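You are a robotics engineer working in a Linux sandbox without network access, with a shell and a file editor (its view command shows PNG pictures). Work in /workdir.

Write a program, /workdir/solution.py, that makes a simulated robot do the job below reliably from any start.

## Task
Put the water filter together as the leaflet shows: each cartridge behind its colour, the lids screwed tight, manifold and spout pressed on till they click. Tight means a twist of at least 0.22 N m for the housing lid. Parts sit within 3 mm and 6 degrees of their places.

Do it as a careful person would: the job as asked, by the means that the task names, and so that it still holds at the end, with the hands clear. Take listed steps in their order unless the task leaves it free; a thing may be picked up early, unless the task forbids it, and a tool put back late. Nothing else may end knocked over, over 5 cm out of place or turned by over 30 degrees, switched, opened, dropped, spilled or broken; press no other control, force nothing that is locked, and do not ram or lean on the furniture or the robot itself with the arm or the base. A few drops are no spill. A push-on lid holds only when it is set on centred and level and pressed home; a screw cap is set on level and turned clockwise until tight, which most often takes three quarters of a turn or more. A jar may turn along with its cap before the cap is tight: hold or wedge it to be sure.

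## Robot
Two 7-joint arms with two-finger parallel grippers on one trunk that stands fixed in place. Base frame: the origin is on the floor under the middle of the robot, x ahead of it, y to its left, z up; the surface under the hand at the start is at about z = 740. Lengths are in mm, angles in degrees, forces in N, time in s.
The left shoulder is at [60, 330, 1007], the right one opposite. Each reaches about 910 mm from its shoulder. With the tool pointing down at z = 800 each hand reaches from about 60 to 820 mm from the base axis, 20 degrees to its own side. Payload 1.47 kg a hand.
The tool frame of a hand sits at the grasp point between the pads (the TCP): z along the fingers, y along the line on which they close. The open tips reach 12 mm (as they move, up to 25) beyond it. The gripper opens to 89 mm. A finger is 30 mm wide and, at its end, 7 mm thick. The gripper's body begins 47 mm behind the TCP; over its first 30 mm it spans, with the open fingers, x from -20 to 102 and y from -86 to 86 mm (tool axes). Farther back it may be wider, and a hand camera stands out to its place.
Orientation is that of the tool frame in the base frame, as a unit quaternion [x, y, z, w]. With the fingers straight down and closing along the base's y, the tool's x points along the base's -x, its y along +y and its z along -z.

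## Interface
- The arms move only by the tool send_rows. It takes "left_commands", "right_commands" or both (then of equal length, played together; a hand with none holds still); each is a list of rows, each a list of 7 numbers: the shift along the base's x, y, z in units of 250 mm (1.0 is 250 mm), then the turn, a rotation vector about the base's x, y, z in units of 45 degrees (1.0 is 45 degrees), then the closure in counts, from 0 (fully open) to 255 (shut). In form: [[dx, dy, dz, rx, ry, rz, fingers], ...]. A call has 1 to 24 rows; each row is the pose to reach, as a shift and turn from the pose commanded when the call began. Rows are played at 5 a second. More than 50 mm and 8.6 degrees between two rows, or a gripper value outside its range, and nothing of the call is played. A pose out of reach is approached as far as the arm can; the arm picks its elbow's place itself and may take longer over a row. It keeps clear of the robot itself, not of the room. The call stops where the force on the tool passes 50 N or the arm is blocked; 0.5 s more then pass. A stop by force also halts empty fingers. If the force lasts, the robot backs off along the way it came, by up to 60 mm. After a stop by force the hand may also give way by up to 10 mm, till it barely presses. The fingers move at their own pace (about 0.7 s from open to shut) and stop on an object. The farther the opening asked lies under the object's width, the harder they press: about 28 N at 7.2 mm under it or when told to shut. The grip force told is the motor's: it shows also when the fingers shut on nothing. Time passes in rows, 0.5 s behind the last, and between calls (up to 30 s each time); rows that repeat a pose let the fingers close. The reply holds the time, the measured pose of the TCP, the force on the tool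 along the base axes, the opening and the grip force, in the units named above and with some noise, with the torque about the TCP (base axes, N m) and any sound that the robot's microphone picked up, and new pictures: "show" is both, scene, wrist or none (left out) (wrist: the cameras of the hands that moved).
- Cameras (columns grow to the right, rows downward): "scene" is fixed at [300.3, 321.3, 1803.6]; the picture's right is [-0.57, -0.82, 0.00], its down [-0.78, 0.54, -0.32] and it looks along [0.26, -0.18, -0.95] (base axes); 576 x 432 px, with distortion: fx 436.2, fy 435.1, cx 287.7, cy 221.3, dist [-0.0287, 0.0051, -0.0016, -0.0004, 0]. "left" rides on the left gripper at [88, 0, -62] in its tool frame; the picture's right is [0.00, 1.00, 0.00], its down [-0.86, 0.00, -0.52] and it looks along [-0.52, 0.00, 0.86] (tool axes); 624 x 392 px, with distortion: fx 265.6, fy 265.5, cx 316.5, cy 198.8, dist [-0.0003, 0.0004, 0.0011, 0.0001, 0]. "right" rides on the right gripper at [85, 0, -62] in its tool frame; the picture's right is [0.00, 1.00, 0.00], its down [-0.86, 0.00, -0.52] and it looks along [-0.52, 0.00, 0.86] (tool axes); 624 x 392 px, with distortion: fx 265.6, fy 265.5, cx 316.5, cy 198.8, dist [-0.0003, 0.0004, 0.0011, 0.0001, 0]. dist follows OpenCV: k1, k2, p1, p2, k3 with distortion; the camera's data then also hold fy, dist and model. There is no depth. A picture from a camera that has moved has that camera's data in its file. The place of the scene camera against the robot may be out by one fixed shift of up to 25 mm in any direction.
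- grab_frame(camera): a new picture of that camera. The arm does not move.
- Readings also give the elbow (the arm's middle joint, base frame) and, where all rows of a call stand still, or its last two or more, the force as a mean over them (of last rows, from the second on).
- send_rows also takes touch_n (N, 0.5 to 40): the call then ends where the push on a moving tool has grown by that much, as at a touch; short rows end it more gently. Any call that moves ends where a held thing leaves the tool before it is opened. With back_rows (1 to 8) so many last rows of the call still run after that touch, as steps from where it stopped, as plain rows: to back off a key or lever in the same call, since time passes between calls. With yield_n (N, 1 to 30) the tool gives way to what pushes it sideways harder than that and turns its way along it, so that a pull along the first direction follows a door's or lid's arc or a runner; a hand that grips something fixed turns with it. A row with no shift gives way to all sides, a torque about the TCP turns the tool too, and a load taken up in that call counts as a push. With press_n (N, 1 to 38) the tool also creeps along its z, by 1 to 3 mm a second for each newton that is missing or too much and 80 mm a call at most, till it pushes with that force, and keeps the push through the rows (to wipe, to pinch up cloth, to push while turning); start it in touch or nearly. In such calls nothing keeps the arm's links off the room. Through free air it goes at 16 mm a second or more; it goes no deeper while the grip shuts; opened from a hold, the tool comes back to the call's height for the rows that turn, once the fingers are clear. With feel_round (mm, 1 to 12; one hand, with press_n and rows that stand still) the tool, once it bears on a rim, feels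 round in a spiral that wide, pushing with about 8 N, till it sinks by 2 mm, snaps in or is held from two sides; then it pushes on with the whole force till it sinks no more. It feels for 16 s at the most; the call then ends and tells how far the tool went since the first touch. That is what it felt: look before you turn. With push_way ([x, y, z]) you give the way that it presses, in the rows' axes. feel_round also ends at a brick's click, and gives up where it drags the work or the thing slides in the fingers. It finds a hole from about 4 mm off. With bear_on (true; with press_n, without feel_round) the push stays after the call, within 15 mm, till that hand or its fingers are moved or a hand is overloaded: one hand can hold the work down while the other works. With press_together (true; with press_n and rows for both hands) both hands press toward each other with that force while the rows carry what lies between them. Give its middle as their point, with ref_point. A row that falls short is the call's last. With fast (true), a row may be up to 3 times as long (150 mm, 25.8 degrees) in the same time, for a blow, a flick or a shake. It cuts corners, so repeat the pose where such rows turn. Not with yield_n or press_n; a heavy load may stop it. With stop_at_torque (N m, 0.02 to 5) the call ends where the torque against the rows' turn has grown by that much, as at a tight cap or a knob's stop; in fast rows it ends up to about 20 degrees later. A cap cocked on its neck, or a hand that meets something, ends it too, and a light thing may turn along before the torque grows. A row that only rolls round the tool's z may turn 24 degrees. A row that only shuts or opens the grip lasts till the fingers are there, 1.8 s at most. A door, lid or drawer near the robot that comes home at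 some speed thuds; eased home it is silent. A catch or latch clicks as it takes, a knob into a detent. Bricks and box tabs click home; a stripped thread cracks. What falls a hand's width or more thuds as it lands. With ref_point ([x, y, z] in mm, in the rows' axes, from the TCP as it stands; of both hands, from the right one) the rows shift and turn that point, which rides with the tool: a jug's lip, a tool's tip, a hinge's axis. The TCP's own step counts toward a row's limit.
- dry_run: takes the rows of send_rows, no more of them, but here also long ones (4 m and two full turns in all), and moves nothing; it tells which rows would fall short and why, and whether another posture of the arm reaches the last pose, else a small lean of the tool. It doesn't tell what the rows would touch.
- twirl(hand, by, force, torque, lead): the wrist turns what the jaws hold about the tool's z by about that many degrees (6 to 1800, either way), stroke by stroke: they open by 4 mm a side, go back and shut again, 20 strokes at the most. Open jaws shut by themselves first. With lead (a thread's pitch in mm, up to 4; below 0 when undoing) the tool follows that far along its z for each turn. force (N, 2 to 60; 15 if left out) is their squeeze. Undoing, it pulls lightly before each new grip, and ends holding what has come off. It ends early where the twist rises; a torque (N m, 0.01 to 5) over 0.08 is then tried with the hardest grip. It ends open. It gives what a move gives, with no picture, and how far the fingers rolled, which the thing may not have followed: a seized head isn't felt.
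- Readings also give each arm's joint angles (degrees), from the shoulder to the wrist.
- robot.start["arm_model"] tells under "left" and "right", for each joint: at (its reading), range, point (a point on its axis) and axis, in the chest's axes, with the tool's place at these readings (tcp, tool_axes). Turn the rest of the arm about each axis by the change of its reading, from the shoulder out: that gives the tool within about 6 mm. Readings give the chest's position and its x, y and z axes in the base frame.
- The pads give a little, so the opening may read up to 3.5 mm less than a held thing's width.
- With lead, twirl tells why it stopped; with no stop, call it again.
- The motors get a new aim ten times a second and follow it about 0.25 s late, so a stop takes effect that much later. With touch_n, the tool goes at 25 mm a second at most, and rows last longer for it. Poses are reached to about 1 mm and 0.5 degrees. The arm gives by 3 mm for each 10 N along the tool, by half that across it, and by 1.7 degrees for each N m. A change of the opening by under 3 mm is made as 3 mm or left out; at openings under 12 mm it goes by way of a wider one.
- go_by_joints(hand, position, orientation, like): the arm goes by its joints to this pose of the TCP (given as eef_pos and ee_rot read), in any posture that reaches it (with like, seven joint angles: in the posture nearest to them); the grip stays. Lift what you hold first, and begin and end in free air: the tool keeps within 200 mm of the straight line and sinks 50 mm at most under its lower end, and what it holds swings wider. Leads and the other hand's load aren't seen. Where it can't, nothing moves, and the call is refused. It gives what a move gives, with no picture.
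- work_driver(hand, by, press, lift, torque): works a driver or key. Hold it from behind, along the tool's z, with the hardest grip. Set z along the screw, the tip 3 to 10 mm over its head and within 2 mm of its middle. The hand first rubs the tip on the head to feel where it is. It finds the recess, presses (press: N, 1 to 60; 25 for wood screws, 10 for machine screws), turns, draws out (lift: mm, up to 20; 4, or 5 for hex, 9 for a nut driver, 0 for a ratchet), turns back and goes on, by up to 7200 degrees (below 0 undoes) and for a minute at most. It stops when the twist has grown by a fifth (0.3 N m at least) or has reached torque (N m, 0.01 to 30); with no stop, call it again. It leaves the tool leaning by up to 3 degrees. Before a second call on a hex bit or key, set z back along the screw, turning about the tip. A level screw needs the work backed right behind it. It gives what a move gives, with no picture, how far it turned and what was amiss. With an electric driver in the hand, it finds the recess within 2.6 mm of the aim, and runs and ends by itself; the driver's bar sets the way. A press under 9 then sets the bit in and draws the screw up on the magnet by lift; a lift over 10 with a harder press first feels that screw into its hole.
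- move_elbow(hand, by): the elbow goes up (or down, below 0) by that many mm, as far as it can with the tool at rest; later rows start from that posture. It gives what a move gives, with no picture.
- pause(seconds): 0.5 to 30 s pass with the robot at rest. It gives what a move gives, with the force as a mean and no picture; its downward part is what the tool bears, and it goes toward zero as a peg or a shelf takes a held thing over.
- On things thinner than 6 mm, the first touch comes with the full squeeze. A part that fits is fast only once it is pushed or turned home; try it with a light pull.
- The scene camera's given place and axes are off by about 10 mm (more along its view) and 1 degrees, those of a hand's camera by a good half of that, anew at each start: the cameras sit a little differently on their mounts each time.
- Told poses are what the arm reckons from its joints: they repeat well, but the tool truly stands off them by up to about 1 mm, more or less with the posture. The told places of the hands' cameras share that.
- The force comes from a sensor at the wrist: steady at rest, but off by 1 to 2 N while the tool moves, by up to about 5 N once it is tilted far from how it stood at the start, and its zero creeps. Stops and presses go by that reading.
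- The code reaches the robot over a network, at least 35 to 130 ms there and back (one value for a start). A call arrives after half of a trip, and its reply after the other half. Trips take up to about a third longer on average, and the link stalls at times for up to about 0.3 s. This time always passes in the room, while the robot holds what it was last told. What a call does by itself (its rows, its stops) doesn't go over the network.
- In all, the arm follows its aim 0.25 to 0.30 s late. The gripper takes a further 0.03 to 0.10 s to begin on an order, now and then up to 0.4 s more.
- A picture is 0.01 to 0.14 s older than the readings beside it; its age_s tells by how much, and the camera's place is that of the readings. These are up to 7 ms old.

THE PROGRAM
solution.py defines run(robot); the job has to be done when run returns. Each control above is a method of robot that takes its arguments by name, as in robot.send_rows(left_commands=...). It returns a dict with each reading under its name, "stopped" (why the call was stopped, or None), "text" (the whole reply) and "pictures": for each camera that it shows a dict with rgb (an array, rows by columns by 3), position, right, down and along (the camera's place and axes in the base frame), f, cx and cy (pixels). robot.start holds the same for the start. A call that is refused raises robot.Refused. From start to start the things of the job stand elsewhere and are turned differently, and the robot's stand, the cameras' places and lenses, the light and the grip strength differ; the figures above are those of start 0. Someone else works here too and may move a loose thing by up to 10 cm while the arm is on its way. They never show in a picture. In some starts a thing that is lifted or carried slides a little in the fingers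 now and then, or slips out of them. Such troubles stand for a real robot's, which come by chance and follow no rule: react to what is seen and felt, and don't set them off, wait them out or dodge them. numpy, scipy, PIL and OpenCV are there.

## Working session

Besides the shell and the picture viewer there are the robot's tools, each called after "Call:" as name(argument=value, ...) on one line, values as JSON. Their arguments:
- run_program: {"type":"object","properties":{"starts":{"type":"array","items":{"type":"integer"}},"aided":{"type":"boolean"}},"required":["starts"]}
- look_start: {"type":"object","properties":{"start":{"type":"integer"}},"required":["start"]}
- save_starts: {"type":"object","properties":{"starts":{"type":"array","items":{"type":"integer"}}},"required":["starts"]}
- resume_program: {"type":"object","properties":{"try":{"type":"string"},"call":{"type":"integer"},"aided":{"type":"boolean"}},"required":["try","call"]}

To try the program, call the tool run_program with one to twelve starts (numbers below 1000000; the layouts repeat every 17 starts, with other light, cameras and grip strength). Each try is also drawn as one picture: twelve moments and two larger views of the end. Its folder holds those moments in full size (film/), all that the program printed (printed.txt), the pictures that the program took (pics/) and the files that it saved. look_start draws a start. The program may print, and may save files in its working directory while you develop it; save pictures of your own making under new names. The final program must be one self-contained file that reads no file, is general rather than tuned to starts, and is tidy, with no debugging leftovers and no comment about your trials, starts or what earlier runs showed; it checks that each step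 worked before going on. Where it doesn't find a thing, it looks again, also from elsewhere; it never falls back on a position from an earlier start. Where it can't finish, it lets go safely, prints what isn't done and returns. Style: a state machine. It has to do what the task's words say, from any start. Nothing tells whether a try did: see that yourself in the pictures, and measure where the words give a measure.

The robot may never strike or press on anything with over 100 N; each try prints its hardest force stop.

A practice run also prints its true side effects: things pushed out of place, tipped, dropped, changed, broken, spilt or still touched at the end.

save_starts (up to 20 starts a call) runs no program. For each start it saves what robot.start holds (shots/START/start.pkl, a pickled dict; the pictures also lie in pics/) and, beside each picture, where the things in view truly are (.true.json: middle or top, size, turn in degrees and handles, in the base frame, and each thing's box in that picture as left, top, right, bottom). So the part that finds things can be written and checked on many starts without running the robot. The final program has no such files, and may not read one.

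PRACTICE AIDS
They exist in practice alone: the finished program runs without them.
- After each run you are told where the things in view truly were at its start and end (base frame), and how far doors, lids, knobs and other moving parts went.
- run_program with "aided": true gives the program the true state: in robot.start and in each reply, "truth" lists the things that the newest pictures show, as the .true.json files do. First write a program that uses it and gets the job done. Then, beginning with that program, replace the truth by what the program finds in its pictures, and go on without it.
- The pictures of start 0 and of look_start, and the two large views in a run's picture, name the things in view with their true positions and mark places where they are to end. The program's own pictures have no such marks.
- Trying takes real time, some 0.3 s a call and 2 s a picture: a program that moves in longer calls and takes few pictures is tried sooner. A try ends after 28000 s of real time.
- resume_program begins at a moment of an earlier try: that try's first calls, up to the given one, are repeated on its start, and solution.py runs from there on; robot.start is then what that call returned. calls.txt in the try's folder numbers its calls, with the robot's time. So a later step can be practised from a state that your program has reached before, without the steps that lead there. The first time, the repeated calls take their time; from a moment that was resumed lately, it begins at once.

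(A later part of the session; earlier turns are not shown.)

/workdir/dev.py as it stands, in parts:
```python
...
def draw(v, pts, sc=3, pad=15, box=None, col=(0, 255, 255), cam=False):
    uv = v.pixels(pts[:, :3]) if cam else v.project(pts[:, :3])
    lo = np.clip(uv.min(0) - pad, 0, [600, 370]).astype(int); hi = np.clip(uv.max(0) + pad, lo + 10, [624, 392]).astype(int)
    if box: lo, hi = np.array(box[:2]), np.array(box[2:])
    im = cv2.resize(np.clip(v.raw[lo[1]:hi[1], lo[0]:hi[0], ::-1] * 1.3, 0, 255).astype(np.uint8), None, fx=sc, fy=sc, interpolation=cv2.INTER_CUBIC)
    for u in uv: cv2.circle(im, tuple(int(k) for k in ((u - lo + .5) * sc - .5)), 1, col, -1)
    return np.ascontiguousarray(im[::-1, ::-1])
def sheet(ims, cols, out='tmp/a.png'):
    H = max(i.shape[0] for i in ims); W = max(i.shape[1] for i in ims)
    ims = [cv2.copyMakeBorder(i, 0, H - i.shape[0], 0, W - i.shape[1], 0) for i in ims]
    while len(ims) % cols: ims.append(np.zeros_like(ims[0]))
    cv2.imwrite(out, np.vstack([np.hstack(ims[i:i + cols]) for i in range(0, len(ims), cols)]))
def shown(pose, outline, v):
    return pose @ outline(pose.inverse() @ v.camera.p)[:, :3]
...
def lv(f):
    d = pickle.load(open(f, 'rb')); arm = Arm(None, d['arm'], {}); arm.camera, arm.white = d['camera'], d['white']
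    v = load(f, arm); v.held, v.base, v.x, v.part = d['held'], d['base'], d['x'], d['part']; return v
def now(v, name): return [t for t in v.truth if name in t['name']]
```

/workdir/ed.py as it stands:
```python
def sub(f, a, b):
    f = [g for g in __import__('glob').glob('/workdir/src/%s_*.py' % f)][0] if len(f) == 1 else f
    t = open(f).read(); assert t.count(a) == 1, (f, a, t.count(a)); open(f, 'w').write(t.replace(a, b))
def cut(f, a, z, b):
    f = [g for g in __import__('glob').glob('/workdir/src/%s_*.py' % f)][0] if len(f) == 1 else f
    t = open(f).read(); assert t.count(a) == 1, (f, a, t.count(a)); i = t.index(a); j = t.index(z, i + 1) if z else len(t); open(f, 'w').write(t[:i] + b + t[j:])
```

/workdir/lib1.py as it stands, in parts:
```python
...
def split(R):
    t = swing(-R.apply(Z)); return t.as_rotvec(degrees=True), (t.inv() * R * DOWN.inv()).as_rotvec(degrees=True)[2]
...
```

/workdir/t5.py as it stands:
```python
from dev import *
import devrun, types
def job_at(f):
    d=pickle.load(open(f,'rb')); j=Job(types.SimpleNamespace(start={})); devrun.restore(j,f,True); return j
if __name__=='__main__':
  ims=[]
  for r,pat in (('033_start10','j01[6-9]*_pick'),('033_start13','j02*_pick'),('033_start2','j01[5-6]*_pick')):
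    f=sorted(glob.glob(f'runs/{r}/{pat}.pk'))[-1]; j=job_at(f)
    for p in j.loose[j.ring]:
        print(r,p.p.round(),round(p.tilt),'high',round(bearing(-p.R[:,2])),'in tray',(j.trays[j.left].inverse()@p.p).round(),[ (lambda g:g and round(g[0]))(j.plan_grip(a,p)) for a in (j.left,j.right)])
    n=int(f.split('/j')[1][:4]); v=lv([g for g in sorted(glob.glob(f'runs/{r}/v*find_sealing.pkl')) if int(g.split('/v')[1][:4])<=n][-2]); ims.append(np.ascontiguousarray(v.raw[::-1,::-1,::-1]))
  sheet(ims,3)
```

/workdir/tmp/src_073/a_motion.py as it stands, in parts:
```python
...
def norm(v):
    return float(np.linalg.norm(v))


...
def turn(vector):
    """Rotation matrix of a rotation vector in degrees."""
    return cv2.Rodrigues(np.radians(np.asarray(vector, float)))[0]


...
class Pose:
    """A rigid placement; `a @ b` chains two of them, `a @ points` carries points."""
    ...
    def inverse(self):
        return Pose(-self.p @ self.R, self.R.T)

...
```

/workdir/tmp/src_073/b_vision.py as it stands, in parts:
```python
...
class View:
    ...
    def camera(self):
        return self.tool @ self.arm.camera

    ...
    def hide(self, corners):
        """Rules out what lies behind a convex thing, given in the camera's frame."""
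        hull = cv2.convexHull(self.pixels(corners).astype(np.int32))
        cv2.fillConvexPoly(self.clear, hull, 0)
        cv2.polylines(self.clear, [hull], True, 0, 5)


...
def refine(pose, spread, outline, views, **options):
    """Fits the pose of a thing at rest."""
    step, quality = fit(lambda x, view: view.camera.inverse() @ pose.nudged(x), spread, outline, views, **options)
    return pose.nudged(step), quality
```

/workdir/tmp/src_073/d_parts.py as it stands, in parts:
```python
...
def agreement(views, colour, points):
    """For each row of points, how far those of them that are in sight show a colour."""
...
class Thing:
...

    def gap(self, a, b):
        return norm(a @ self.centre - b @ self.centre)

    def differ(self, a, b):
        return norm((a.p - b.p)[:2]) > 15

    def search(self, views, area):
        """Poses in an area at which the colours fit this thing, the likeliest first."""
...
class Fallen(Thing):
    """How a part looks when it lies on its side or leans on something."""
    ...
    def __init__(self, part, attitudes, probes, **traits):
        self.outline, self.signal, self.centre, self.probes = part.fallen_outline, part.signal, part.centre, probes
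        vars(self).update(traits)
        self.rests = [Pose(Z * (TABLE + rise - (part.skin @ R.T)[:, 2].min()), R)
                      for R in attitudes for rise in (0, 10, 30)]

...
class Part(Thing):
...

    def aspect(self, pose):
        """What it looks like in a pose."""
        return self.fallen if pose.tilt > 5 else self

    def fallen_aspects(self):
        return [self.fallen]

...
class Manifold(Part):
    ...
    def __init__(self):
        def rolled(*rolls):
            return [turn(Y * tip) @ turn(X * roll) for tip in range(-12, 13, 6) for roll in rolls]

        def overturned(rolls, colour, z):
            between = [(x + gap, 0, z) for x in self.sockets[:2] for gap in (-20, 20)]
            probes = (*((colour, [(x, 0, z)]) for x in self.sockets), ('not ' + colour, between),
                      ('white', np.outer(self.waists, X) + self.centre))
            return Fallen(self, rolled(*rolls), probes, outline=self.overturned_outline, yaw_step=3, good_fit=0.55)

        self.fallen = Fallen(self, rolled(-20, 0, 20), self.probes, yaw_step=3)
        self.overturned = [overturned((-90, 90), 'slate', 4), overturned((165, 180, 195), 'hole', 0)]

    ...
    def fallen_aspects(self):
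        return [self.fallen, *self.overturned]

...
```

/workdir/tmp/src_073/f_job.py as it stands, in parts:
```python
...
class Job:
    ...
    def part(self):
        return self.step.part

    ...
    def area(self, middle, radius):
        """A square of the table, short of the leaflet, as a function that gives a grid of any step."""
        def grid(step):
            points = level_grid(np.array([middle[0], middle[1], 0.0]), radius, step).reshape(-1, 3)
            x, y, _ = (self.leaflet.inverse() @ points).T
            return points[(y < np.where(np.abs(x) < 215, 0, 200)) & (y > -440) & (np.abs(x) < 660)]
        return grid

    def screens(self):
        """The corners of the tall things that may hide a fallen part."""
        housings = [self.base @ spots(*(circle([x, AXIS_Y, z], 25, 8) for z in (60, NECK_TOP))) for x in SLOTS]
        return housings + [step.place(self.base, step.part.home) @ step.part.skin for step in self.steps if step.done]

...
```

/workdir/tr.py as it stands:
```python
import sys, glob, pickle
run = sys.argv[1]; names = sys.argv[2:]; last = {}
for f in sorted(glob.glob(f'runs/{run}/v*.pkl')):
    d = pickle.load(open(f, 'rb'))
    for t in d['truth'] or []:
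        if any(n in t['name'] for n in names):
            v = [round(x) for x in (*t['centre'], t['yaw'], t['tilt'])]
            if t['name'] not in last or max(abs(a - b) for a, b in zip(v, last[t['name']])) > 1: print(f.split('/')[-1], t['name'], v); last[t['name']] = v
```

```bash
cd /workdir && cp -r src tmp/src_074 && (time python t16.py '06[3-9]_*,07*' manifold) 2>&1 | cut -c1-200 | tee tmp/t16_before.txt | tail -50; for s in 71 73 78 79; do echo == $s; python tr.py 074_start$s manifold | head -4;  grep -v "^      " runs/074_start$s/log.txt | sed -n '/DROPPED/,$p' | grep -v "   >" | cut -c1-130 | head -14; done
```

```text
064_start58/j0000_seek.pk manifold [((475.0, 5.0, 752.0), 90, 37)] 13s [(1, 89)]
064_start58/j0011_find.pk manifold [((475.0, 5.0, 752.0), 90, 1)] 9s [(1, 90)]
065_start66/j0000_seek.pk manifold [((590.0, 8.0, 764.0), 177, 41)] 11s [(1, 177)]
065_start66/j0008_find.pk manifold [((590.0, 8.0, 764.0), 177, 4)] 9s [(1, 177)]
066_start60/j0000_seek.pk manifold [((318.0, 211.0, 752.0), 90, 33)] 17s [(1, 90)]
066_start60/j0011_find.pk manifold [((318.0, 211.0, 752.0), 90, 0)] 11s []
066_start60/j0024_sweep.pk manifold [((318.0, 211.0, 752.0), 90, 406)] 9s []
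067_start63/j0000_seek.pk manifold [((437.0, 99.0, 755.0), 83, 60)] 14s [(1, 82), (213, 89)]
067_start63/j0009_find.pk manifold [((437.0, 99.0, 755.0), 83, 3)] 10s [(1, 84)]
068_start67/j0000_seek.pk manifold [((443.0, 146.0, 782.0), 90, 35)] 15s [(137, 20), (0, 90)]
068_start67/j0011_find.pk manifold [((443.0, 146.0, 782.0), 90, 2)] 11s [(1, 90), (92, 90)]
069_start51/j0000_seek.pk manifold [((622.0, -53.0, 764.0), 178, 128)] 11s [(3, 178)]
069_start51/j0009_find.pk manifold [((622.0, -53.0, 764.0), 178, 11)] 7s [(2, 178)]
070_start67/j0000_seek.pk manifold [((443.0, 146.0, 782.0), 90, 35)] 16s [(138, 21), (0, 90)]
070_start67/j0011_find.pk manifold [((443.0, 146.0, 782.0), 90, 137)] 11s [(1, 90), (39, 84)]
071_start60/j0000_seek.pk manifold [((318.0, 211.0, 752.0), 90, 33)] 17s [(1, 90)]
071_start60/j0011_find.pk manifold [((318.0, 211.0, 752.0), 90, 0)] 11s [(1, 90)]
072_start51/j0000_seek.pk manifold [((622.0, -53.0, 764.0), 178, 128)] 11s [(3, 178)]
072_start51/j0009_find.pk manifold [((622.0, -53.0, 764.0), 178, 11)] 6s [(2, 178)]
073_start67/j0000_seek.pk manifold [((443.0, 146.0, 782.0), 90, 35)] 16s [(0, 90)]
073_start67/j0011_find.pk manifold [((443.0, 146.0, 782.0), 90, 135)] 11s [(1, 90), (83, 90)]
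073_start67/j0044_find.pk manifold [((367.0, 142.0, 752.0), 90, 51)] 12s [(1, 89)]
074_start70/j0178_seek.pk manifold [((461.0, -140.0, 775.0), 93, 18)] 13s [(1, 93)]
074_start70/j0186_find.pk manifold [((461.0, -140.0, 775.0), 93, 6)] 8s [(1, 94)]
074_start72/j0188_seek.pk manifold [((439.0, -19.0, 756.0), 113, 82)] 14s [(1, 108)]
074_start72/j0196_find.pk manifold [((439.0, -19.0, 756.0), 113, 253)] 6s []
074_start72/j0210_sweep.pk manifold [((439.0, -19.0, 756.0), 113, 151)] 15s [(3, 107)]
074_start74/j0281_seek.pk manifold [((440.0, -76.0, 764.0), 90, 50)] 10s [(1, 89)]
074_start74/j0289_find.pk manifold [((440.0, -76.0, 764.0), 90, 0)] 6s [(1, 90)]
074_start75/j0166_seek.pk manifold [((457.0, 32.0, 752.0), 90, 55)] 14s [(1, 88)]
074_start75/j0177_find.pk manifold [((457.0, 32.0, 752.0), 90, 0)] 12s [(1, 90)]
074_start79/j0164_seek.pk manifold [((396.0, 110.0, 752.0), 90, 30)] 16s []
074_start79/j0175_sweep.pk manifold [((396.0, 110.0, 752.0), 90, 287)] 14s []
074_start79/j0202_find.pk manifold [((396.0, 110.0, 752.0), 90, 2)] 14s []
074_start81/j0172_seek.pk manifold [((530.0, -91.0, 782.0), 93, 39)] 14s [(2, 93)]
074_start81/j0180_find.pk manifold [((530.0, -91.0, 782.0), 93, 6)] 9s [(2, 94)]

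real	3m37.591s
user	6m59.643s
sys	0m0.655s
== 71
v0004_survey_white.pkl pipe manifold [597, -164, 767, -89, 0]
v0158_seek_manifold.pkl pipe manifold [590, -136, 772, -91, 3]
v0208_align_manifold.pkl pipe manifold [490, 205, 935, -96, 3]
v0226_check_manifold.pkl pipe manifold [578, 149, 902, -96, 0]
   DROPPED at [573.7 -88.2 940.3] 6 25
   TROUBLE it slipped out of the fingers right [573.7 -88.3 940.3] 0.0
#154 469s recover [manifold]
#156 472s seek [manifold]
   loose [([590.0, -137.0, 746.0], 0, 'err [-0.  -0.5 -5. ] tilt 0.0/3')]
#164 489s find [manifold]
   right [ 592.6 -136.8  746. ] err [ 2.6 -0.8 -5. ] tilt 0.0/3
#167 510s pick [manifold]
   TROUBLE it is not where it was seen right [ 592.6 -138.8  827.8] 88.9
#170 516s recover [manifold]
#172 520s find [manifold]
   right [ 592.9 -137.4  746. ] err [ 2.9 -1.4 -5. ] tilt 0.0/3
#174 524s pick [manifold]
   TROUBLE it is not where it was seen right [ 592.4 -139.6  827.4] 88.9
== 73
v0004_survey_white.pkl pipe manifold [600, -110, 767, -90, 0]
v0160_seek_manifold.pkl pipe manifold [591, -87, 772, -91, 2]
v0203_align_manifold.pkl pipe manifold [470, 230, 934, -92, 3]
v0222_check_manifold.pkl pipe manifold [564, 182, 902, -92, 0]
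   DROPPED at [580.  -58.3 937.3] 5 24
   TROUBLE it slipped out of the fingers left [580.  -58.4 937.4] 0.0
#155 458s recover [manifold]
#157 461s seek [manifold]
   loose [([591.0, -87.0, 746.0], 0, 'err [-0.3 -0.3 -5. ] tilt 0.0/2')]
#166 482s find [manifold]
   left [594.2 -88.6 746. ] err [ 3.2 -1.6 -5. ] tilt 0.0/2
#170 508s pick [manifold]
   TROUBLE it is not where it was seen left [594.4 -88.3 825.8] 88.4
#173 515s recover [manifold]
#175 518s find [manifold]
   left [593.6 -88.1 746. ] err [ 2.6 -1.1 -5. ] tilt 0.0/2
#177 522s pick [manifold]
   TROUBLE it is not where it was seen left [593.4 -87.7 825.5] 88.4
== 78
v0004_survey_white.pkl pipe manifold [479, -102, 767, -93, 0]
v0152_seek_manifold.pkl pipe manifold [470, -77, 772, -94, 2]
v0184_align_manifold.pkl pipe manifold [391, 241, 934, -88, 3]
v0201_check_manifold.pkl pipe manifold [486, 198, 902, -89, 0]
   DROPPED at [465.2 -49.6 938.2] 5 25
   TROUBLE it slipped out of the fingers right [465.3 -49.7 938.2] 0.0
#148 458s recover [manifold]
#150 462s seek [manifold]
   loose [([469.0, -77.0, 746.0], 0, 'err [-0.6 -0.  -5. ] tilt 0.0/2')]
#158 479s find [manifold]
   right [469.7 -77.2 746. ] err [-0.3 -0.2 -5. ] tilt 0.0/2
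#167 513s pick [manifold]
   tool [469.7 -77.2 775.3] lean [ 0. -0.  0.] twist 126 opening 23.6 held [ 0.6 -0.  29.5]
#181 547s align [manifold]
   hold [ 0.6 -0.  29.5] d [0. 0. 0.] [0. 0. 0.] before err [-0.5 -0.4 -5.8] tilt 0.3/3 after err [-0.5 -0.4 -5.8] tilt 0.3/3 0.38
#188 560s set_on [manifold]
   foot [-0.4 -0.3 -1.8]
#190 564s press [manifold]
== 79
v0004_survey_white.pkl pipe manifold [540, -214, 767, -90, 0]
v0169_seek_manifold.pkl pipe manifold [396, 110, 752, -101, 90]
v0243_find_manifold.pkl pipe manifold [464, -213, 767, -74, 0]
v0246_pick_manifold.pkl pipe manifold [493, -205, 767, -75, 0]
   DROPPED at [421.9 125.  891.9] 19 25
   TROUBLE it slipped out of the fingers right [421.9 125.  891.9] 0.0
#162 459s recover [manifold]
#164 462s seek [manifold]
   #166 posture left [81.8, -16.6, -71.8, 104.0, -16.1, 81.5, -107.2]
   loose []
#175 488s find [manifold]
   left [ 540.6 -217.1  746. ] err [ 144.6 -327.1   15. ] tilt 0.0/90
#175 488s sweep [manifold]
#202 575s find [manifold]
   left [417.6 106.1 753.2] err [1.  0.2 0.7] tilt 91.5/90
#210 618s pick [manifold]
   tool [394.4  98.6 768. ] lean [-0.3 -1.4  0. ] twist 113 opening 14.7 held [-12.2 -21.   15.3]
#224 654s align [manifold]
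```

```bash
cd /workdir && cat > t28.py <<'E'
from dev import *
import t5, sys
def views(j):
    d=os.path.dirname(j); js=sorted(glob.glob(d+'/j*.pk')); num=lambda f:int(os.path.basename(f)[1:5]); st=j.split('_')[-1][:-3]
    nxt=min([num(g) for g in js if num(g)>num(j)],default=9999)
    return [f for f in sorted(glob.glob(d+f'/v*_{st}_*')) if num(j)<num(f)<=nxt][-4:]
if __name__=='__main__':
  ims=[]
  for j in sys.argv[1:]:
    j='runs/'+j; vs=[lv(f) for f in views(j)]; job=t5.job_at(j); job.arm=getattr(job,vs[0].arm.name); m=job.manifold
    T=[t for v in vs for t in now(v,'manifold')][0]; c=np.array(T['centre']); print(j,c,T['yaw'],T['tilt'])
    for v,s in itertools.product(vs,job.screens()): v.hide(v.camera.inverse()@s)
    for a in m.fallen_aspects():
        G=a.search(vs,job.area(c,200)); R=sorted([(round(q,2),round(norm(p@m.centre-c)),round(p.tilt),[round(float(agreement(vs,col,(p@pts)[None])[0]),2) for col,pts in a.probes]) for p,q in (a.refine(g,vs) for g in G)],reverse=True)
        print(len(G),R[:4],[r for r in R if r[1]<8][:2])
    ims+=[np.ascontiguousarray(v.raw[::-1,::-1,::-1]) for v in vs]
  sheet(ims[:4],2)
E
python t28.py 074_start79/j0164_seek.pk 074_start79/j0202_find.pk 074_start72/j0188_seek.pk 066_start60/j0011_find.pk
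```

```text
runs/074_start79/j0164_seek.pk [396. 110. 752.] -101.0 90
0 [] []
19 [(np.float64(0.9), 1, 89, [0.95, 0.74, 1.0, 0.31, 1.0, 1.0]), (np.float64(0.36), 202, 86, [0.86, 0.77, 0.0, 0.99, 1.0, 0.65]), (np.float64(0.35), 80, 93, [1.0, 1.0, 0.41, 0.98, 0.81, 0.9]), (np.float64(0.34), 119, 99, [0.83, 0.0, 0.0, 1.0, 1.0, 0.91])] [(np.float64(0.9), 1, 89, [0.95, 0.74, 1.0, 0.31, 1.0, 1.0])]
0 [] []
runs/074_start79/j0202_find.pk [396. 110. 752.] -101.0 90
0 [] []
48 [(np.float64(0.78), 1, 91, [0.74, 0.61, 0.9, 0.51, 0.98, 0.79]), (np.float64(0.36), 94, 80, [0.78, 0.87, 0.47, 0.99, 0.87, 0.92]), (np.float64(0.34), 105, 87, [0.54, 1.0, 1.0, 0.69, 0.7, 1.0]), (np.float64(0.3), 119, 87, [0.94, 1.0, 1.0, 0.47, 0.85, 1.0])] [(np.float64(0.78), 1, 91, [0.74, 0.61, 0.9, 0.51, 0.98, 0.79])]
1 [(np.float64(0.3), 91, 156, [0.67, 0.0, 0.0, 0.66, 0.98, 1.0])] []
runs/074_start72/j0188_seek.pk [439. -19. 756.] -97.0 113
0 [] []
26 [(np.float64(0.56), 158, 92, [0.34, 0.68, 0.73, 0.0, 0.71, 1.0]), (np.float64(0.53), 144, 84, [0.0, 0.0, 1.0, 0.41, 0.78, 0.87]), (np.float64(0.51), 189, 85, [1.0, 1.0, 1.0, 0.59, 0.97, 1.0]), (np.float64(0.51), 154, 77, [0.63, 1.0, 1.0, 0.03, 1.0, 0.92])] []
0 [] []
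runs/066_start60/j0011_find.pk [318. 211. 752.] -78.0 90
2 [(np.float64(0.5), 169, 14, [0.5, 1.0, 0.76, 0.82, 1.0]), (np.float64(0.48), 167, 17, [0.5, 0.88, 0.3, 0.83, 1.0])] []
23 [(np.float64(0.54), 200, 86, [0.67, 0.73, 1.0, 0.0, 0.73, 0.69]), (np.float64(0.53), 174, 91, [0.41, 0.91, 1.0, 0.98, 0.99, 0.78]), (np.float64(0.53), 14, 81, [1.0, 0.94, 1.0, 0.87, 0.94, 1.0]), (np.float64(0.52), 114, 87, [0.67, 1.0, 1.0, 0.99, 0.58, 0.89])] []
0 [] []
```

View /workdir/tmp/a.png

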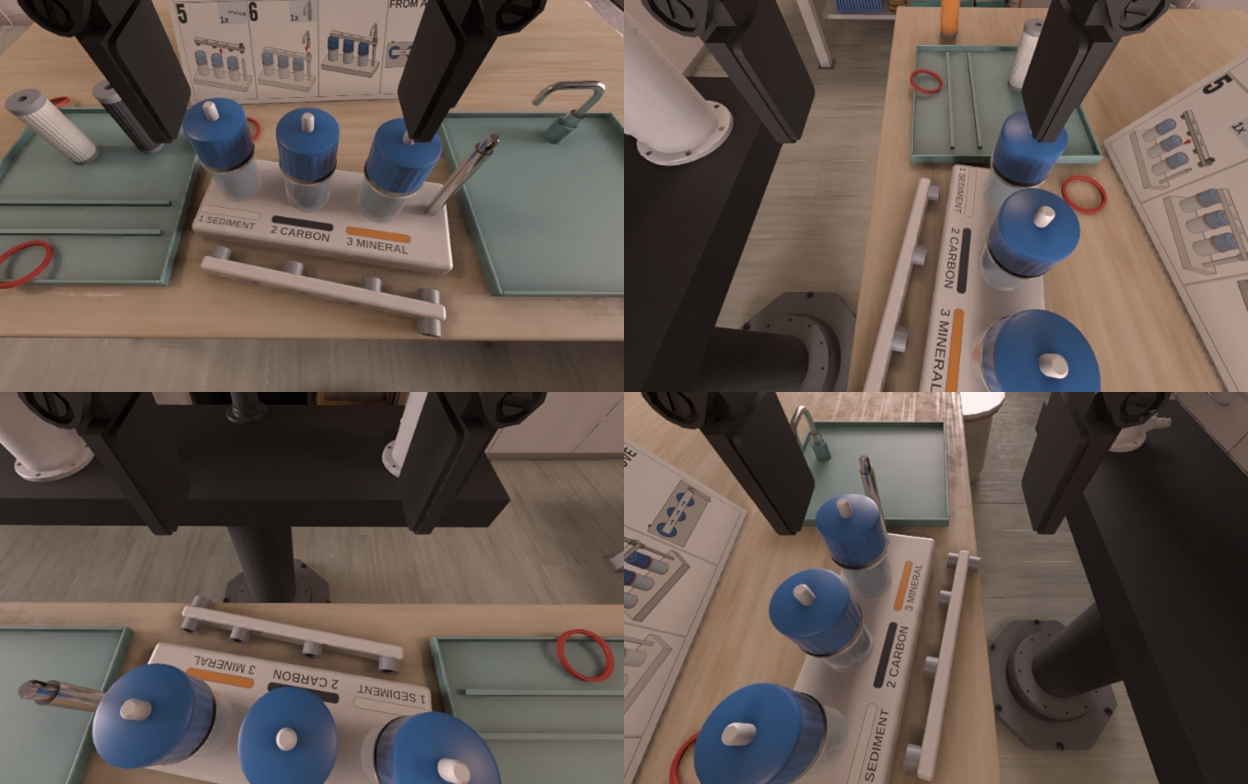

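```bash
cd /workdir && python - <<'E'
from ed import *
sub('d','''            probes = (*((colour, [(x, 0, z)]) for x in self.sockets), ('not ' + colour, between),
                      ('white', np.outer(self.waists, X) + self.centre))
            return Fallen(self, rolled(*rolls), probes, outline=self.overturned_outline, yaw_step=3, good_fit=0.55)
''','''            mouths = [(x, 0, z) for x in self.sockets]
            probes = (('white', [self.centre]), (colour, mouths), (colour, mouths[:2]), (colour, mouths[2:]),
                      ('not ' + colour, between), ('white', np.outer(self.waists, X) + self.centre))
            return Fallen(self, rolled(*rolls), probes, outline=self.overturned_outline, yaw_step=3, good_fit=0.6)
''')
sub('d',"overturned((-90, 90), 'slate', 4), overturned((165, 180, 195), 'hole', 0)]","overturned((-115, -90, 90, 115), 'slate', 4), overturned((160, 180, 200), 'hole', 0)]")
sub('d','''    def aspect(self, pose):
        return self.overturned[0]''','''    def gap(self, a, b):
        """Counted from the whole bar, so that a fit that has slid along it is not taken for a second manifold."""
        return min(norm(point - b @ self.centre) for point in a @ (self.bulk[:, :1] * X + self.centre))

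    def aspect(self, pose):
        return self.overturned[0]''')
sub('d','''        self.outline, self.signal, self.centre, self.probes = part.fallen_outline, part.signal, part.centre, probes
''','''        self.outline, self.signal, self.probes = part.fallen_outline, part.signal, probes
        self.centre, self.gap = part.centre, part.gap
''')
E
sed -i 's/ims+=\[np.asc.*$/pass/; s/  sheet(ims\[:4\],2)//; s/round(q,2)/round(float(q),2)/; s/G=a.search(vs,job.area(c,200));/t0=time.time(); G=a.search(vs,job.area(c+[20,11,0],250)); print(round(time.time()-t0),end="s ");/' t28.py
python t28.py 074_start79/j0164_seek.pk 074_start79/j0202_find.pk 074_start72/j0188_seek.pk 066_start60/j0011_find.pk 065_start66/j0000_seek.pk 069_start51/j0000_seek.pk 073_start67/j0000_seek.pk | cut -c1-330
```

```text
runs/074_start79/j0164_seek.pk [396. 110. 752.] -101.0 90
6s 0 [] []
38s 79 [(0.87, 1, 90, [1.0, 0.79, 0.85, 0.72, 1.0, 1.0]), (0.66, 60, 90, [1.0, 0.77, 0.98, 0.53, 1.0, 0.73]), (0.56, 60, 89, [1.0, 0.8, 0.99, 0.58, 1.0, 0.73]), (0.52, 8, 90, [1.0, 0.81, 0.97, 0.63, 1.0, 1.0])] [(0.87, 1, 90, [1.0, 0.79, 0.85, 0.72, 1.0, 1.0])]
26s 20 [(0.42, 298, 156, [1.0, 0.65, 0.63, 0.67, 1.0, 1.0]), (0.37, 144, 156, [1.0, 0.23, 0.0, 0.46, 1.0, 1.0]), (0.35, 118, 161, [1.0, 0.86, 1.0, 0.71, 1.0, 1.0]), (0.33, 310, 157, [1.0, 0.27, 0.12, 0.51, 0.91, 1.0])] []
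runs/074_start79/j0202_find.pk [396. 110. 752.] -101.0 90
5s 0 [] []
44s 123 [(0.77, 1, 93, [0.87, 0.71, 0.68, 0.75, 0.97, 0.78]), (0.42, 13, 77, [1.0, 0.85, 0.88, 0.82, 0.97, 1.0]), (0.35, 146, 121, [1.0, 0.73, 0.36, 1.0, 0.91, 1.0]), (0.35, 90, 82, [0.67, 0.8, 0.87, 0.73, 0.66, 0.89])] [(0.77, 1, 93, [0.87, 0.71, 0.68, 0.75, 0.97, 0.78])]
30s 28 [(0.47, 272, 162, [1.0, 0.0, 0.0, 0.0, 1.0, 0.0]), (0.43, 303, 162, [1.0, 0.0, 0.0, 0.0, 1.0, 0.67]), (0.35, 281, 162, [1.0, 0.5, 0.17, 0.83, 1.0, 1.0]), (0.33, 286, 160, [1.0, 0.0, 0.0, 0.0, 1.0, 0.81])] []
runs/074_start72/j0188_seek.pk [439. -19. 756.] -97.0 113
5s 0 [] []
41s 71 [(0.55, 10, 78, [1.0, 0.94, 0.94, 0.93, 1.0, 1.0]), (0.54, 312, 108, [0.0, 0.42, 0.0, 0.83, 1.0, 0.82]), (0.54, 164, 111, [1.0, 0.73, 1.0, 0.37, 0.89, 0.98]), (0.54, 5, 131, [1.0, 0.88, 0.9, 0.86, 1.0, 1.0])] [(0.54, 5, 131, [1.0, 0.88, 0.9, 0.86, 1.0, 1.0])]
28s 27 [(0.53, 186, 164, [1.0, 0.0, 0.0, 0.0, 1.0, 1.0]), (0.49, 315, 151, [1.0, 0.56, 0.25, 0.77, 0.89, 0.93]), (0.49, 249, 164, [1.0, 0.96, 0.67, 1.0, 0.95, 0.51]), (0.45, 196, 160, [1.0, 0.16, 0.0, 0.32, 1.0, 1.0])] []
runs/066_start60/j0011_find.pk [318. 211. 752.] -78.0 90
4s 2 [(0.49, 165, 3, [0.5, 1.0, 1.0, 0.92, 0.99]), (0.42, 291, 19, [0.5, 1.0, 0.12, 0.55, 0.07])] []
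32s 106 [(0.91, 1, 90, [1.0, 0.8, 0.9, 0.7, 0.99, 1.0]), (0.88, 1, 91, [1.0, 0.8, 0.91, 0.7, 0.99, 1.0]), (0.64, 203, 95, [1.0, 0.99, 1.0, 0.98, 1.0, 0.81]), (0.61, 232, 116, [0.91, 0.86, 0.64, 1.0, 0.99, 0.57])] [(0.91, 1, 90, [1.0, 0.8, 0.9, 0.7, 0.99, 1.0]), (0.88, 1, 91, [1.0, 0.8, 0.91, 0.7, 0.99, 1.0])]
21s 21 [(0.55, 224, 176, [1.0, 0.1, 0.13, 0.0, 1.0, 1.0]), (0.53, 216, 165, [0.67, 0.6, 0.0, 1.0, 1.0, 0.8]), (0.52, 162, 160, [1.0, 0.97, 0.83, 0.96, 1.0, 0.67]), (0.51, 204, 169, [1.0, 0.67, 0.83, 0.5, 0.9, 0.75])] []
runs/065_start66/j0000_seek.pk [590.   8. 764.] -148.0 177
3s 0 [] []
27s 65 [(0.62, 246, 94, [1.0, 1.0, 1.0, 0.82, 0.5, 1.0]), (0.6, 269, 112, [0.67, 0.83, 0.83, 0.83, 0.56, 0.79]), (0.6, 229, 115, [1.0, 0.95, 0.83, 0.92, 0.87, 1.0]), (0.59, 247, 119, [1.0, 0.92, 1.0, 0.18, 0.5, 1.0])] [(0.39, 7, 104, [1.0, 0.85, 0.92, 0.78, 0.19, 1.0])]
21s 14 [(0.88, 1, 177, [1.0, 1.0, 1.0, 1.0, 0.88, 1.0]), (0.88, 1, 177, [1.0, 1.0, 1.0, 1.0, 0.88, 1.0]), (0.55, 310, 156, [1.0, 0.23, 0.45, 0.0, 0.67, 0.94]), (0.53, 6, 178, [1.0, 0.98, 1.0, 0.96, 0.87, 1.0])] [(0.88, 1, 177, [1.0, 1.0, 1.0, 1.0, 0.88, 1.0]), (0.88, 1, 177, [1.0, 1.0, 1.0, 1.0, 0.88, 1.0])]
runs/069_start51/j0000_seek.pk [622. -53. 764.] -114.0 178
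3s 0 [] []
32s 40 [(0.58, 251, 114, [1.0, 0.65, 1.0, 0.0, 1.0, 1.0]), (0.47, 322, 89, [1.0, 0.61, 0.92, 0.3, 0.95, 0.92]), (0.47, 243, 120, [1.0, 0.42, 0.83, 0.0, 0.76, 1.0]), (0.47, 11, 146, [1.0, 0.97, 1.0, 0.95, 0.98, 0.9])] [(0.43, 6, 145, [1.0, 0.96, 0.97, 0.94, 1.0, 0.94]), (0.3, 6, 111, [1.0, 0.87, 0.95, 0.77, 0.4, 0.94])]
24s 15 [(0.91, 3, 177, [1.0, 0.99, 0.98, 1.0, 1.0, 0.89]), (0.9, 3, 178, [1.0, 0.99, 0.98, 1.0, 1.0, 0.89]), (0.38, 288, 156, [1.0, 0.46, 0.33, 0.83, 0.85, 1.0]), (0.37, 237, 158, [0.0, 0.7, 0.28, 0.98, 0.97, 1.0])] [(0.91, 3, 177, [1.0, 0.99, 0.98, 1.0, 1.0, 0.89]), (0.9, 3, 178, [1.0, 0.99, 0.98, 1.0, 1.0, 0.89])]
runs/073_start67/j0000_seek.pk [443. 146. 782.] -91.0 90
5s 7 [(0.54, 175, 6, [0.0, 0.0, 0.0, 0.36, 1.0]), (0.53, 137, 22, [0.63, 0.55, 1.0, 0.61, 0.86]), (0.47, 142, 24, [0.0, 1.0, 1.0, 0.58, 1.0]), (0.46, 138, 17, [1.0, 0.81, 1.0, 0.6, 0.79])] []
46s 131 [(0.76, 0, 90, [1.0, 1.0, 1.0, 1.0, 1.0, 1.0]), (0.67, 341, 115, [1.0, 0.72, 0.0, 0.86, 0.58, 0.91]), (0.63, 304, 84, [1.0, 0.63, 0.8, 0.47, 0.82, 0.99]), (0.59, 274, 115, [0.94, 0.62, 0.52, 0.74, 0.73, 0.98])] [(0.76, 0, 90, [1.0, 1.0, 1.0, 1.0, 1.0, 1.0]), (0.57, 3, 104, [1.0, 1.0, 1.0, 1.0, 1.0, 1.0])]
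31s 43 [(0.6, 299, 162, [0.97, 0.86, 0.8, 0.83, 1.0, 1.0]), (0.6, 78, 159, [1.0, 0.05, 0.03, 0.08, 0.91, 1.0]), (0.59, 347, 164, [1.0, 0.35, 0.53, 0.0, 1.0, 1.0]), (0.59, 329, 161, [1.0, 0.01, 0.0, 0.01, 1.0, 1.0])] []
```

```bash
cd /workdir && python - <<'E'
from ed import *
sub('d','''(('white', [self.centre]), (colour, mouths), (colour, mouths[:2]), (colour, mouths[2:]),
                      ('not ' + colour, between), ('white', np.outer(self.waists, X) + self.centre))''','''((colour, mouths[:1]), (colour, mouths[1:3]), (colour, mouths[1::2]), (colour, mouths[2:]),
                      ('not ' + colour, between), ('white', np.outer(self.waists, X) + self.centre))''')
E
python t28.py 074_start79/j0164_seek.pk 074_start79/j0202_find.pk 074_start72/j0188_seek.pk 066_start60/j0011_find.pk 065_start66/j0000_seek.pk 069_start51/j0000_seek.pk 073_start67/j0000_seek.pk | cut -c1-250
python - <<'E'
from t28 import *
j='runs/074_start72/j0188_seek.pk'; vs=[lv(f) for f in views(j)]; job=t5.job_at(j); m=job.manifold; a=m.overturned[0]
for v,s in itertools.product(vs,job.screens()): v.hide(v.camera.inverse()@s)
best=None
for yaw in (-97,83):
  for roll in (113,-113):
    for tip in (-3,0,3):
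        R=turn(Z*yaw)@turn(Y*tip)@turn(X*roll); g=Pose(np.array([439,-19,756])-R@m.centre,R); p,q=a.refine(g,vs); print(yaw,roll,tip,round(q,2),(p@m.centre).round(),round(p.tilt),[round(float(agreement(vs,col,(p@pts)[None])[0]),2) for col,pts in a.probes])
        if not best or q>best[0]: best=(q,p)
sheet([draw(v,shown(best[1],a.outline,v),sc=3) for v in vs],2)
E
```

```text
runs/074_start79/j0164_seek.pk [396. 110. 752.] -101.0 90
4s 0 [] []
14s 56 [(0.89, 1, 89, [0.95, 0.87, 0.56, 0.7, 1.0, 1.0]), (0.87, 1, 90, [0.95, 0.88, 0.58, 0.72, 1.0, 1.0]), (0.63, 60, 90, [0.96, 0.87, 0.71, 0.56, 1.0, 0.73]), (0.52, 60, 87, [0.98, 0.85, 0.75, 0.58, 1.0, 0.73])] [(0.89, 1, 89, [0.95, 0.87, 0.56, 0
5s 6 [(0.31, 299, 166, [0.38, 0.38, 0.83, 0.73, 0.93, 0.75]), (0.31, 261, 160, [0.58, 0.04, 0.0, 0.02, 1.0, 0.56]), (0.31, 234, 173, [0.15, 0.28, 0.0, 0.18, 1.0, 0.54]), (0.31, 204, 154, [0.76, 0.62, 0.44, 0.65, 1.0, 0.8])] []
runs/074_start79/j0202_find.pk [396. 110. 752.] -101.0 90
5s 0 [] []
13s 118 [(0.79, 1, 91, [0.74, 0.73, 0.57, 0.74, 0.98, 0.79]), (0.78, 1, 93, [0.76, 0.75, 0.59, 0.75, 0.97, 0.78]), (0.4, 80, 101, [1.0, 0.84, 1.0, 0.69, 0.65, 1.0]), (0.39, 90, 90, [0.98, 0.99, 0.75, 0.67, 0.71, 1.0])] [(0.79, 1, 91, [0.74, 0.73, 0.5
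6s 13 [(0.39, 309, 168, [0.0, 0.0, 0.79, 0.79, 0.93, 1.0]), (0.31, 188, 167, [0.06, 0.71, 0.05, 0.33, 0.98, 0.56]), (0.31, 144, 158, [0.0, 0.0, 0.68, 0.5, 1.0, 0.8]), (0.29, 267, 168, [0.0, 0.5, 0.83, 0.0, 0.76, 0.64])] []
runs/074_start72/j0188_seek.pk [439. -19. 756.] -97.0 113
4s 0 [] []
10s 77 [(0.8, 1, 110, [1.0, 0.91, 0.86, 0.92, 1.0, 1.0]), (0.57, 162, 90, [1.0, 0.83, 0.5, 0.0, 0.97, 0.95]), (0.56, 255, 87, [0.98, 0.83, 0.11, 0.91, 0.42, 1.0]), (0.56, 247, 95, [0.72, 0.83, 0.83, 1.0, 1.0, 0.67])] [(0.8, 1, 110, [1.0, 0.91, 0.86, 
4s 2 [(0.48, 285, 163, [0.08, 0.0, 0.78, 0.47, 1.0, 1.0]), (0.41, 247, 165, [0.99, 0.74, 0.0, 0.74, 1.0, 0.67])] []
runs/066_start60/j0011_find.pk [318. 211. 752.] -78.0 90
4s 2 [(0.49, 165, 3, [0.5, 1.0, 1.0, 0.92, 0.99]), (0.42, 291, 19, [0.5, 1.0, 0.12, 0.55, 0.07])] []
10s 80 [(0.9, 1, 91, [0.88, 0.91, 0.73, 0.7, 0.99, 1.0]), (0.59, 3, 92, [0.91, 0.93, 0.96, 0.89, 1.0, 1.0]), (0.58, 219, 87, [0.5, 0.14, 0.88, 1.0, 0.65, 1.0]), (0.57, 216, 115, [1.0, 0.83, 1.0, 1.0, 0.95, 1.0])] [(0.9, 1, 91, [0.88, 0.91, 0.73, 0.7,
7s 1 [(0.35, 185, 171, [0.0, 0.08, 0.76, 0.29, 1.0, 0.75])] []
runs/065_start66/j0000_seek.pk [590.   8. 764.] -148.0 177
3s 0 [] []
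8s 52 [(0.62, 285, 86, [0.0, 0.1, 0.0, 0.1, 1.0, 0.52]), (0.58, 297, 118, [1.0, 0.83, 0.0, 0.83, 0.87, 0.56]), (0.56, 241, 116, [1.0, 0.97, 0.83, 0.96, 0.61, 1.0]), (0.56, 235, 97, [1.0, 1.0, 0.83, 1.0, 0.87, 1.0])] []
5s 2 [(0.89, 1, 177, [1.0, 1.0, 1.0, 1.0, 0.88, 1.0]), (0.88, 1, 177, [1.0, 1.0, 1.0, 1.0, 0.88, 1.0])] [(0.89, 1, 177, [1.0, 1.0, 1.0, 1.0, 0.88, 1.0]), (0.88, 1, 177, [1.0, 1.0, 1.0, 1.0, 0.88, 1.0])]
runs/069_start51/j0000_seek.pk [622. -53. 764.] -114.0 178
3s 0 [] []
6s 26 [(0.51, 247, 93, [0.0, 0.83, 0.86, 0.6, 0.96, 0.82]), (0.5, 249, 111, [0.0, 0.83, 0.81, 0.52, 0.91, 0.91]), (0.49, 262, 86, [0.0, 0.83, 0.8, 0.0, 0.2, 1.0]), (0.44, 11, 144, [0.99, 0.93, 1.0, 0.93, 0.99, 0.9])] [(0.42, 4, 145, [0.96, 0.95, 0.99
4s 6 [(0.91, 3, 178, [1.0, 0.97, 0.97, 1.0, 1.0, 0.89]), (0.42, 310, 153, [0.18, 0.86, 0.58, 0.01, 0.92, 0.75]), (0.38, 297, 167, [0.28, 0.96, 0.93, 0.71, 0.82, 1.0]), (0.38, 286, 169, [0.62, 0.95, 0.97, 0.83, 0.9, 0.76])] [(0.91, 3, 178, [1.0, 0.97,
runs/073_start67/j0000_seek.pk [443. 146. 782.] -91.0 90
5s 7 [(0.54, 175, 6, [0.0, 0.0, 0.0, 0.36, 1.0]), (0.53, 137, 22, [0.63, 0.55, 1.0, 0.61, 0.86]), (0.47, 142, 24, [0.0, 1.0, 1.0, 0.58, 1.0]), (0.46, 138, 17, [1.0, 0.81, 1.0, 0.6, 0.79])] []
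14s 123 [(0.78, 0, 90, [1.0, 1.0, 1.0, 1.0, 1.0, 1.0]), (0.76, 0, 90, [1.0, 1.0, 1.0, 1.0, 1.0, 1.0]), (0.69, 100, 115, [0.0, 0.52, 0.52, 0.0, 1.0, 1.0]), (0.65, 285, 86, [0.5, 0.88, 0.82, 0.85, 0.8, 0.99])] [(0.78, 0, 90, [1.0, 1.0, 1.0, 1.0, 1.0, 1
5s 21 [(0.58, 317, 158, [0.26, 0.82, 0.99, 0.83, 0.89, 1.0]), (0.57, 208, 159, [0.01, 0.74, 0.44, 0.0, 0.97, 0.64]), (0.53, 160, 159, [0.0, 0.83, 0.55, 0.83, 0.75, 0.67]), (0.52, 324, 162, [0.08, 0.83, 0.99, 0.81, 0.79, 0.93])] []
-97 113 -3 0.82 [439. -19. 757.] 110 [1.0, 0.91, 0.86, 0.92, 1.0, 1.0]
-97 113 0 0.81 [439. -19. 757.] 110 [1.0, 0.91, 0.85, 0.92, 1.0, 1.0]
-97 113 3 0.81 [439. -19. 757.] 110 [1.0, 0.91, 0.85, 0.92, 1.0, 1.0]
-97 -113 -3 0.34 [438. -19. 756.] 114 [0.0, 0.0, 0.26, 0.26, 0.96, 1.0]
-97 -113 0 0.36 [438. -17. 759.] 105 [0.0, 0.0, 0.4, 0.4, 0.98, 1.0]
-97 -113 3 0.39 [439. -19. 756.] 114 [0.0, 0.0, 0.03, 0.03, 1.0, 1.0]
83 113 -3 0.42 [438. -18. 752.] 115 [0.0, 0.0, 0.0, 0.0, 1.0, 1.0]
83 113 0 0.38 [438. -18. 753.] 115 [0.0, 0.0, 0.0, 0.0, 1.0, 1.0]
83 113 3 0.49 [438. -17. 749.] 132 [0.0, 0.33, 0.0, 0.33, 1.0, 1.0]
83 -113 -3 0.61 [439. -19. 756.] 110 [0.0, 0.36, 0.48, 0.91, 0.51, 1.0]
83 -113 0 0.63 [439. -19. 756.] 109 [0.0, 0.36, 0.48, 0.91, 0.51, 1.0]
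83 -113 3 0.63 [439. -19. 756.] 110 [0.0, 0.36, 0.48, 0.91, 0.51, 1.0]
```

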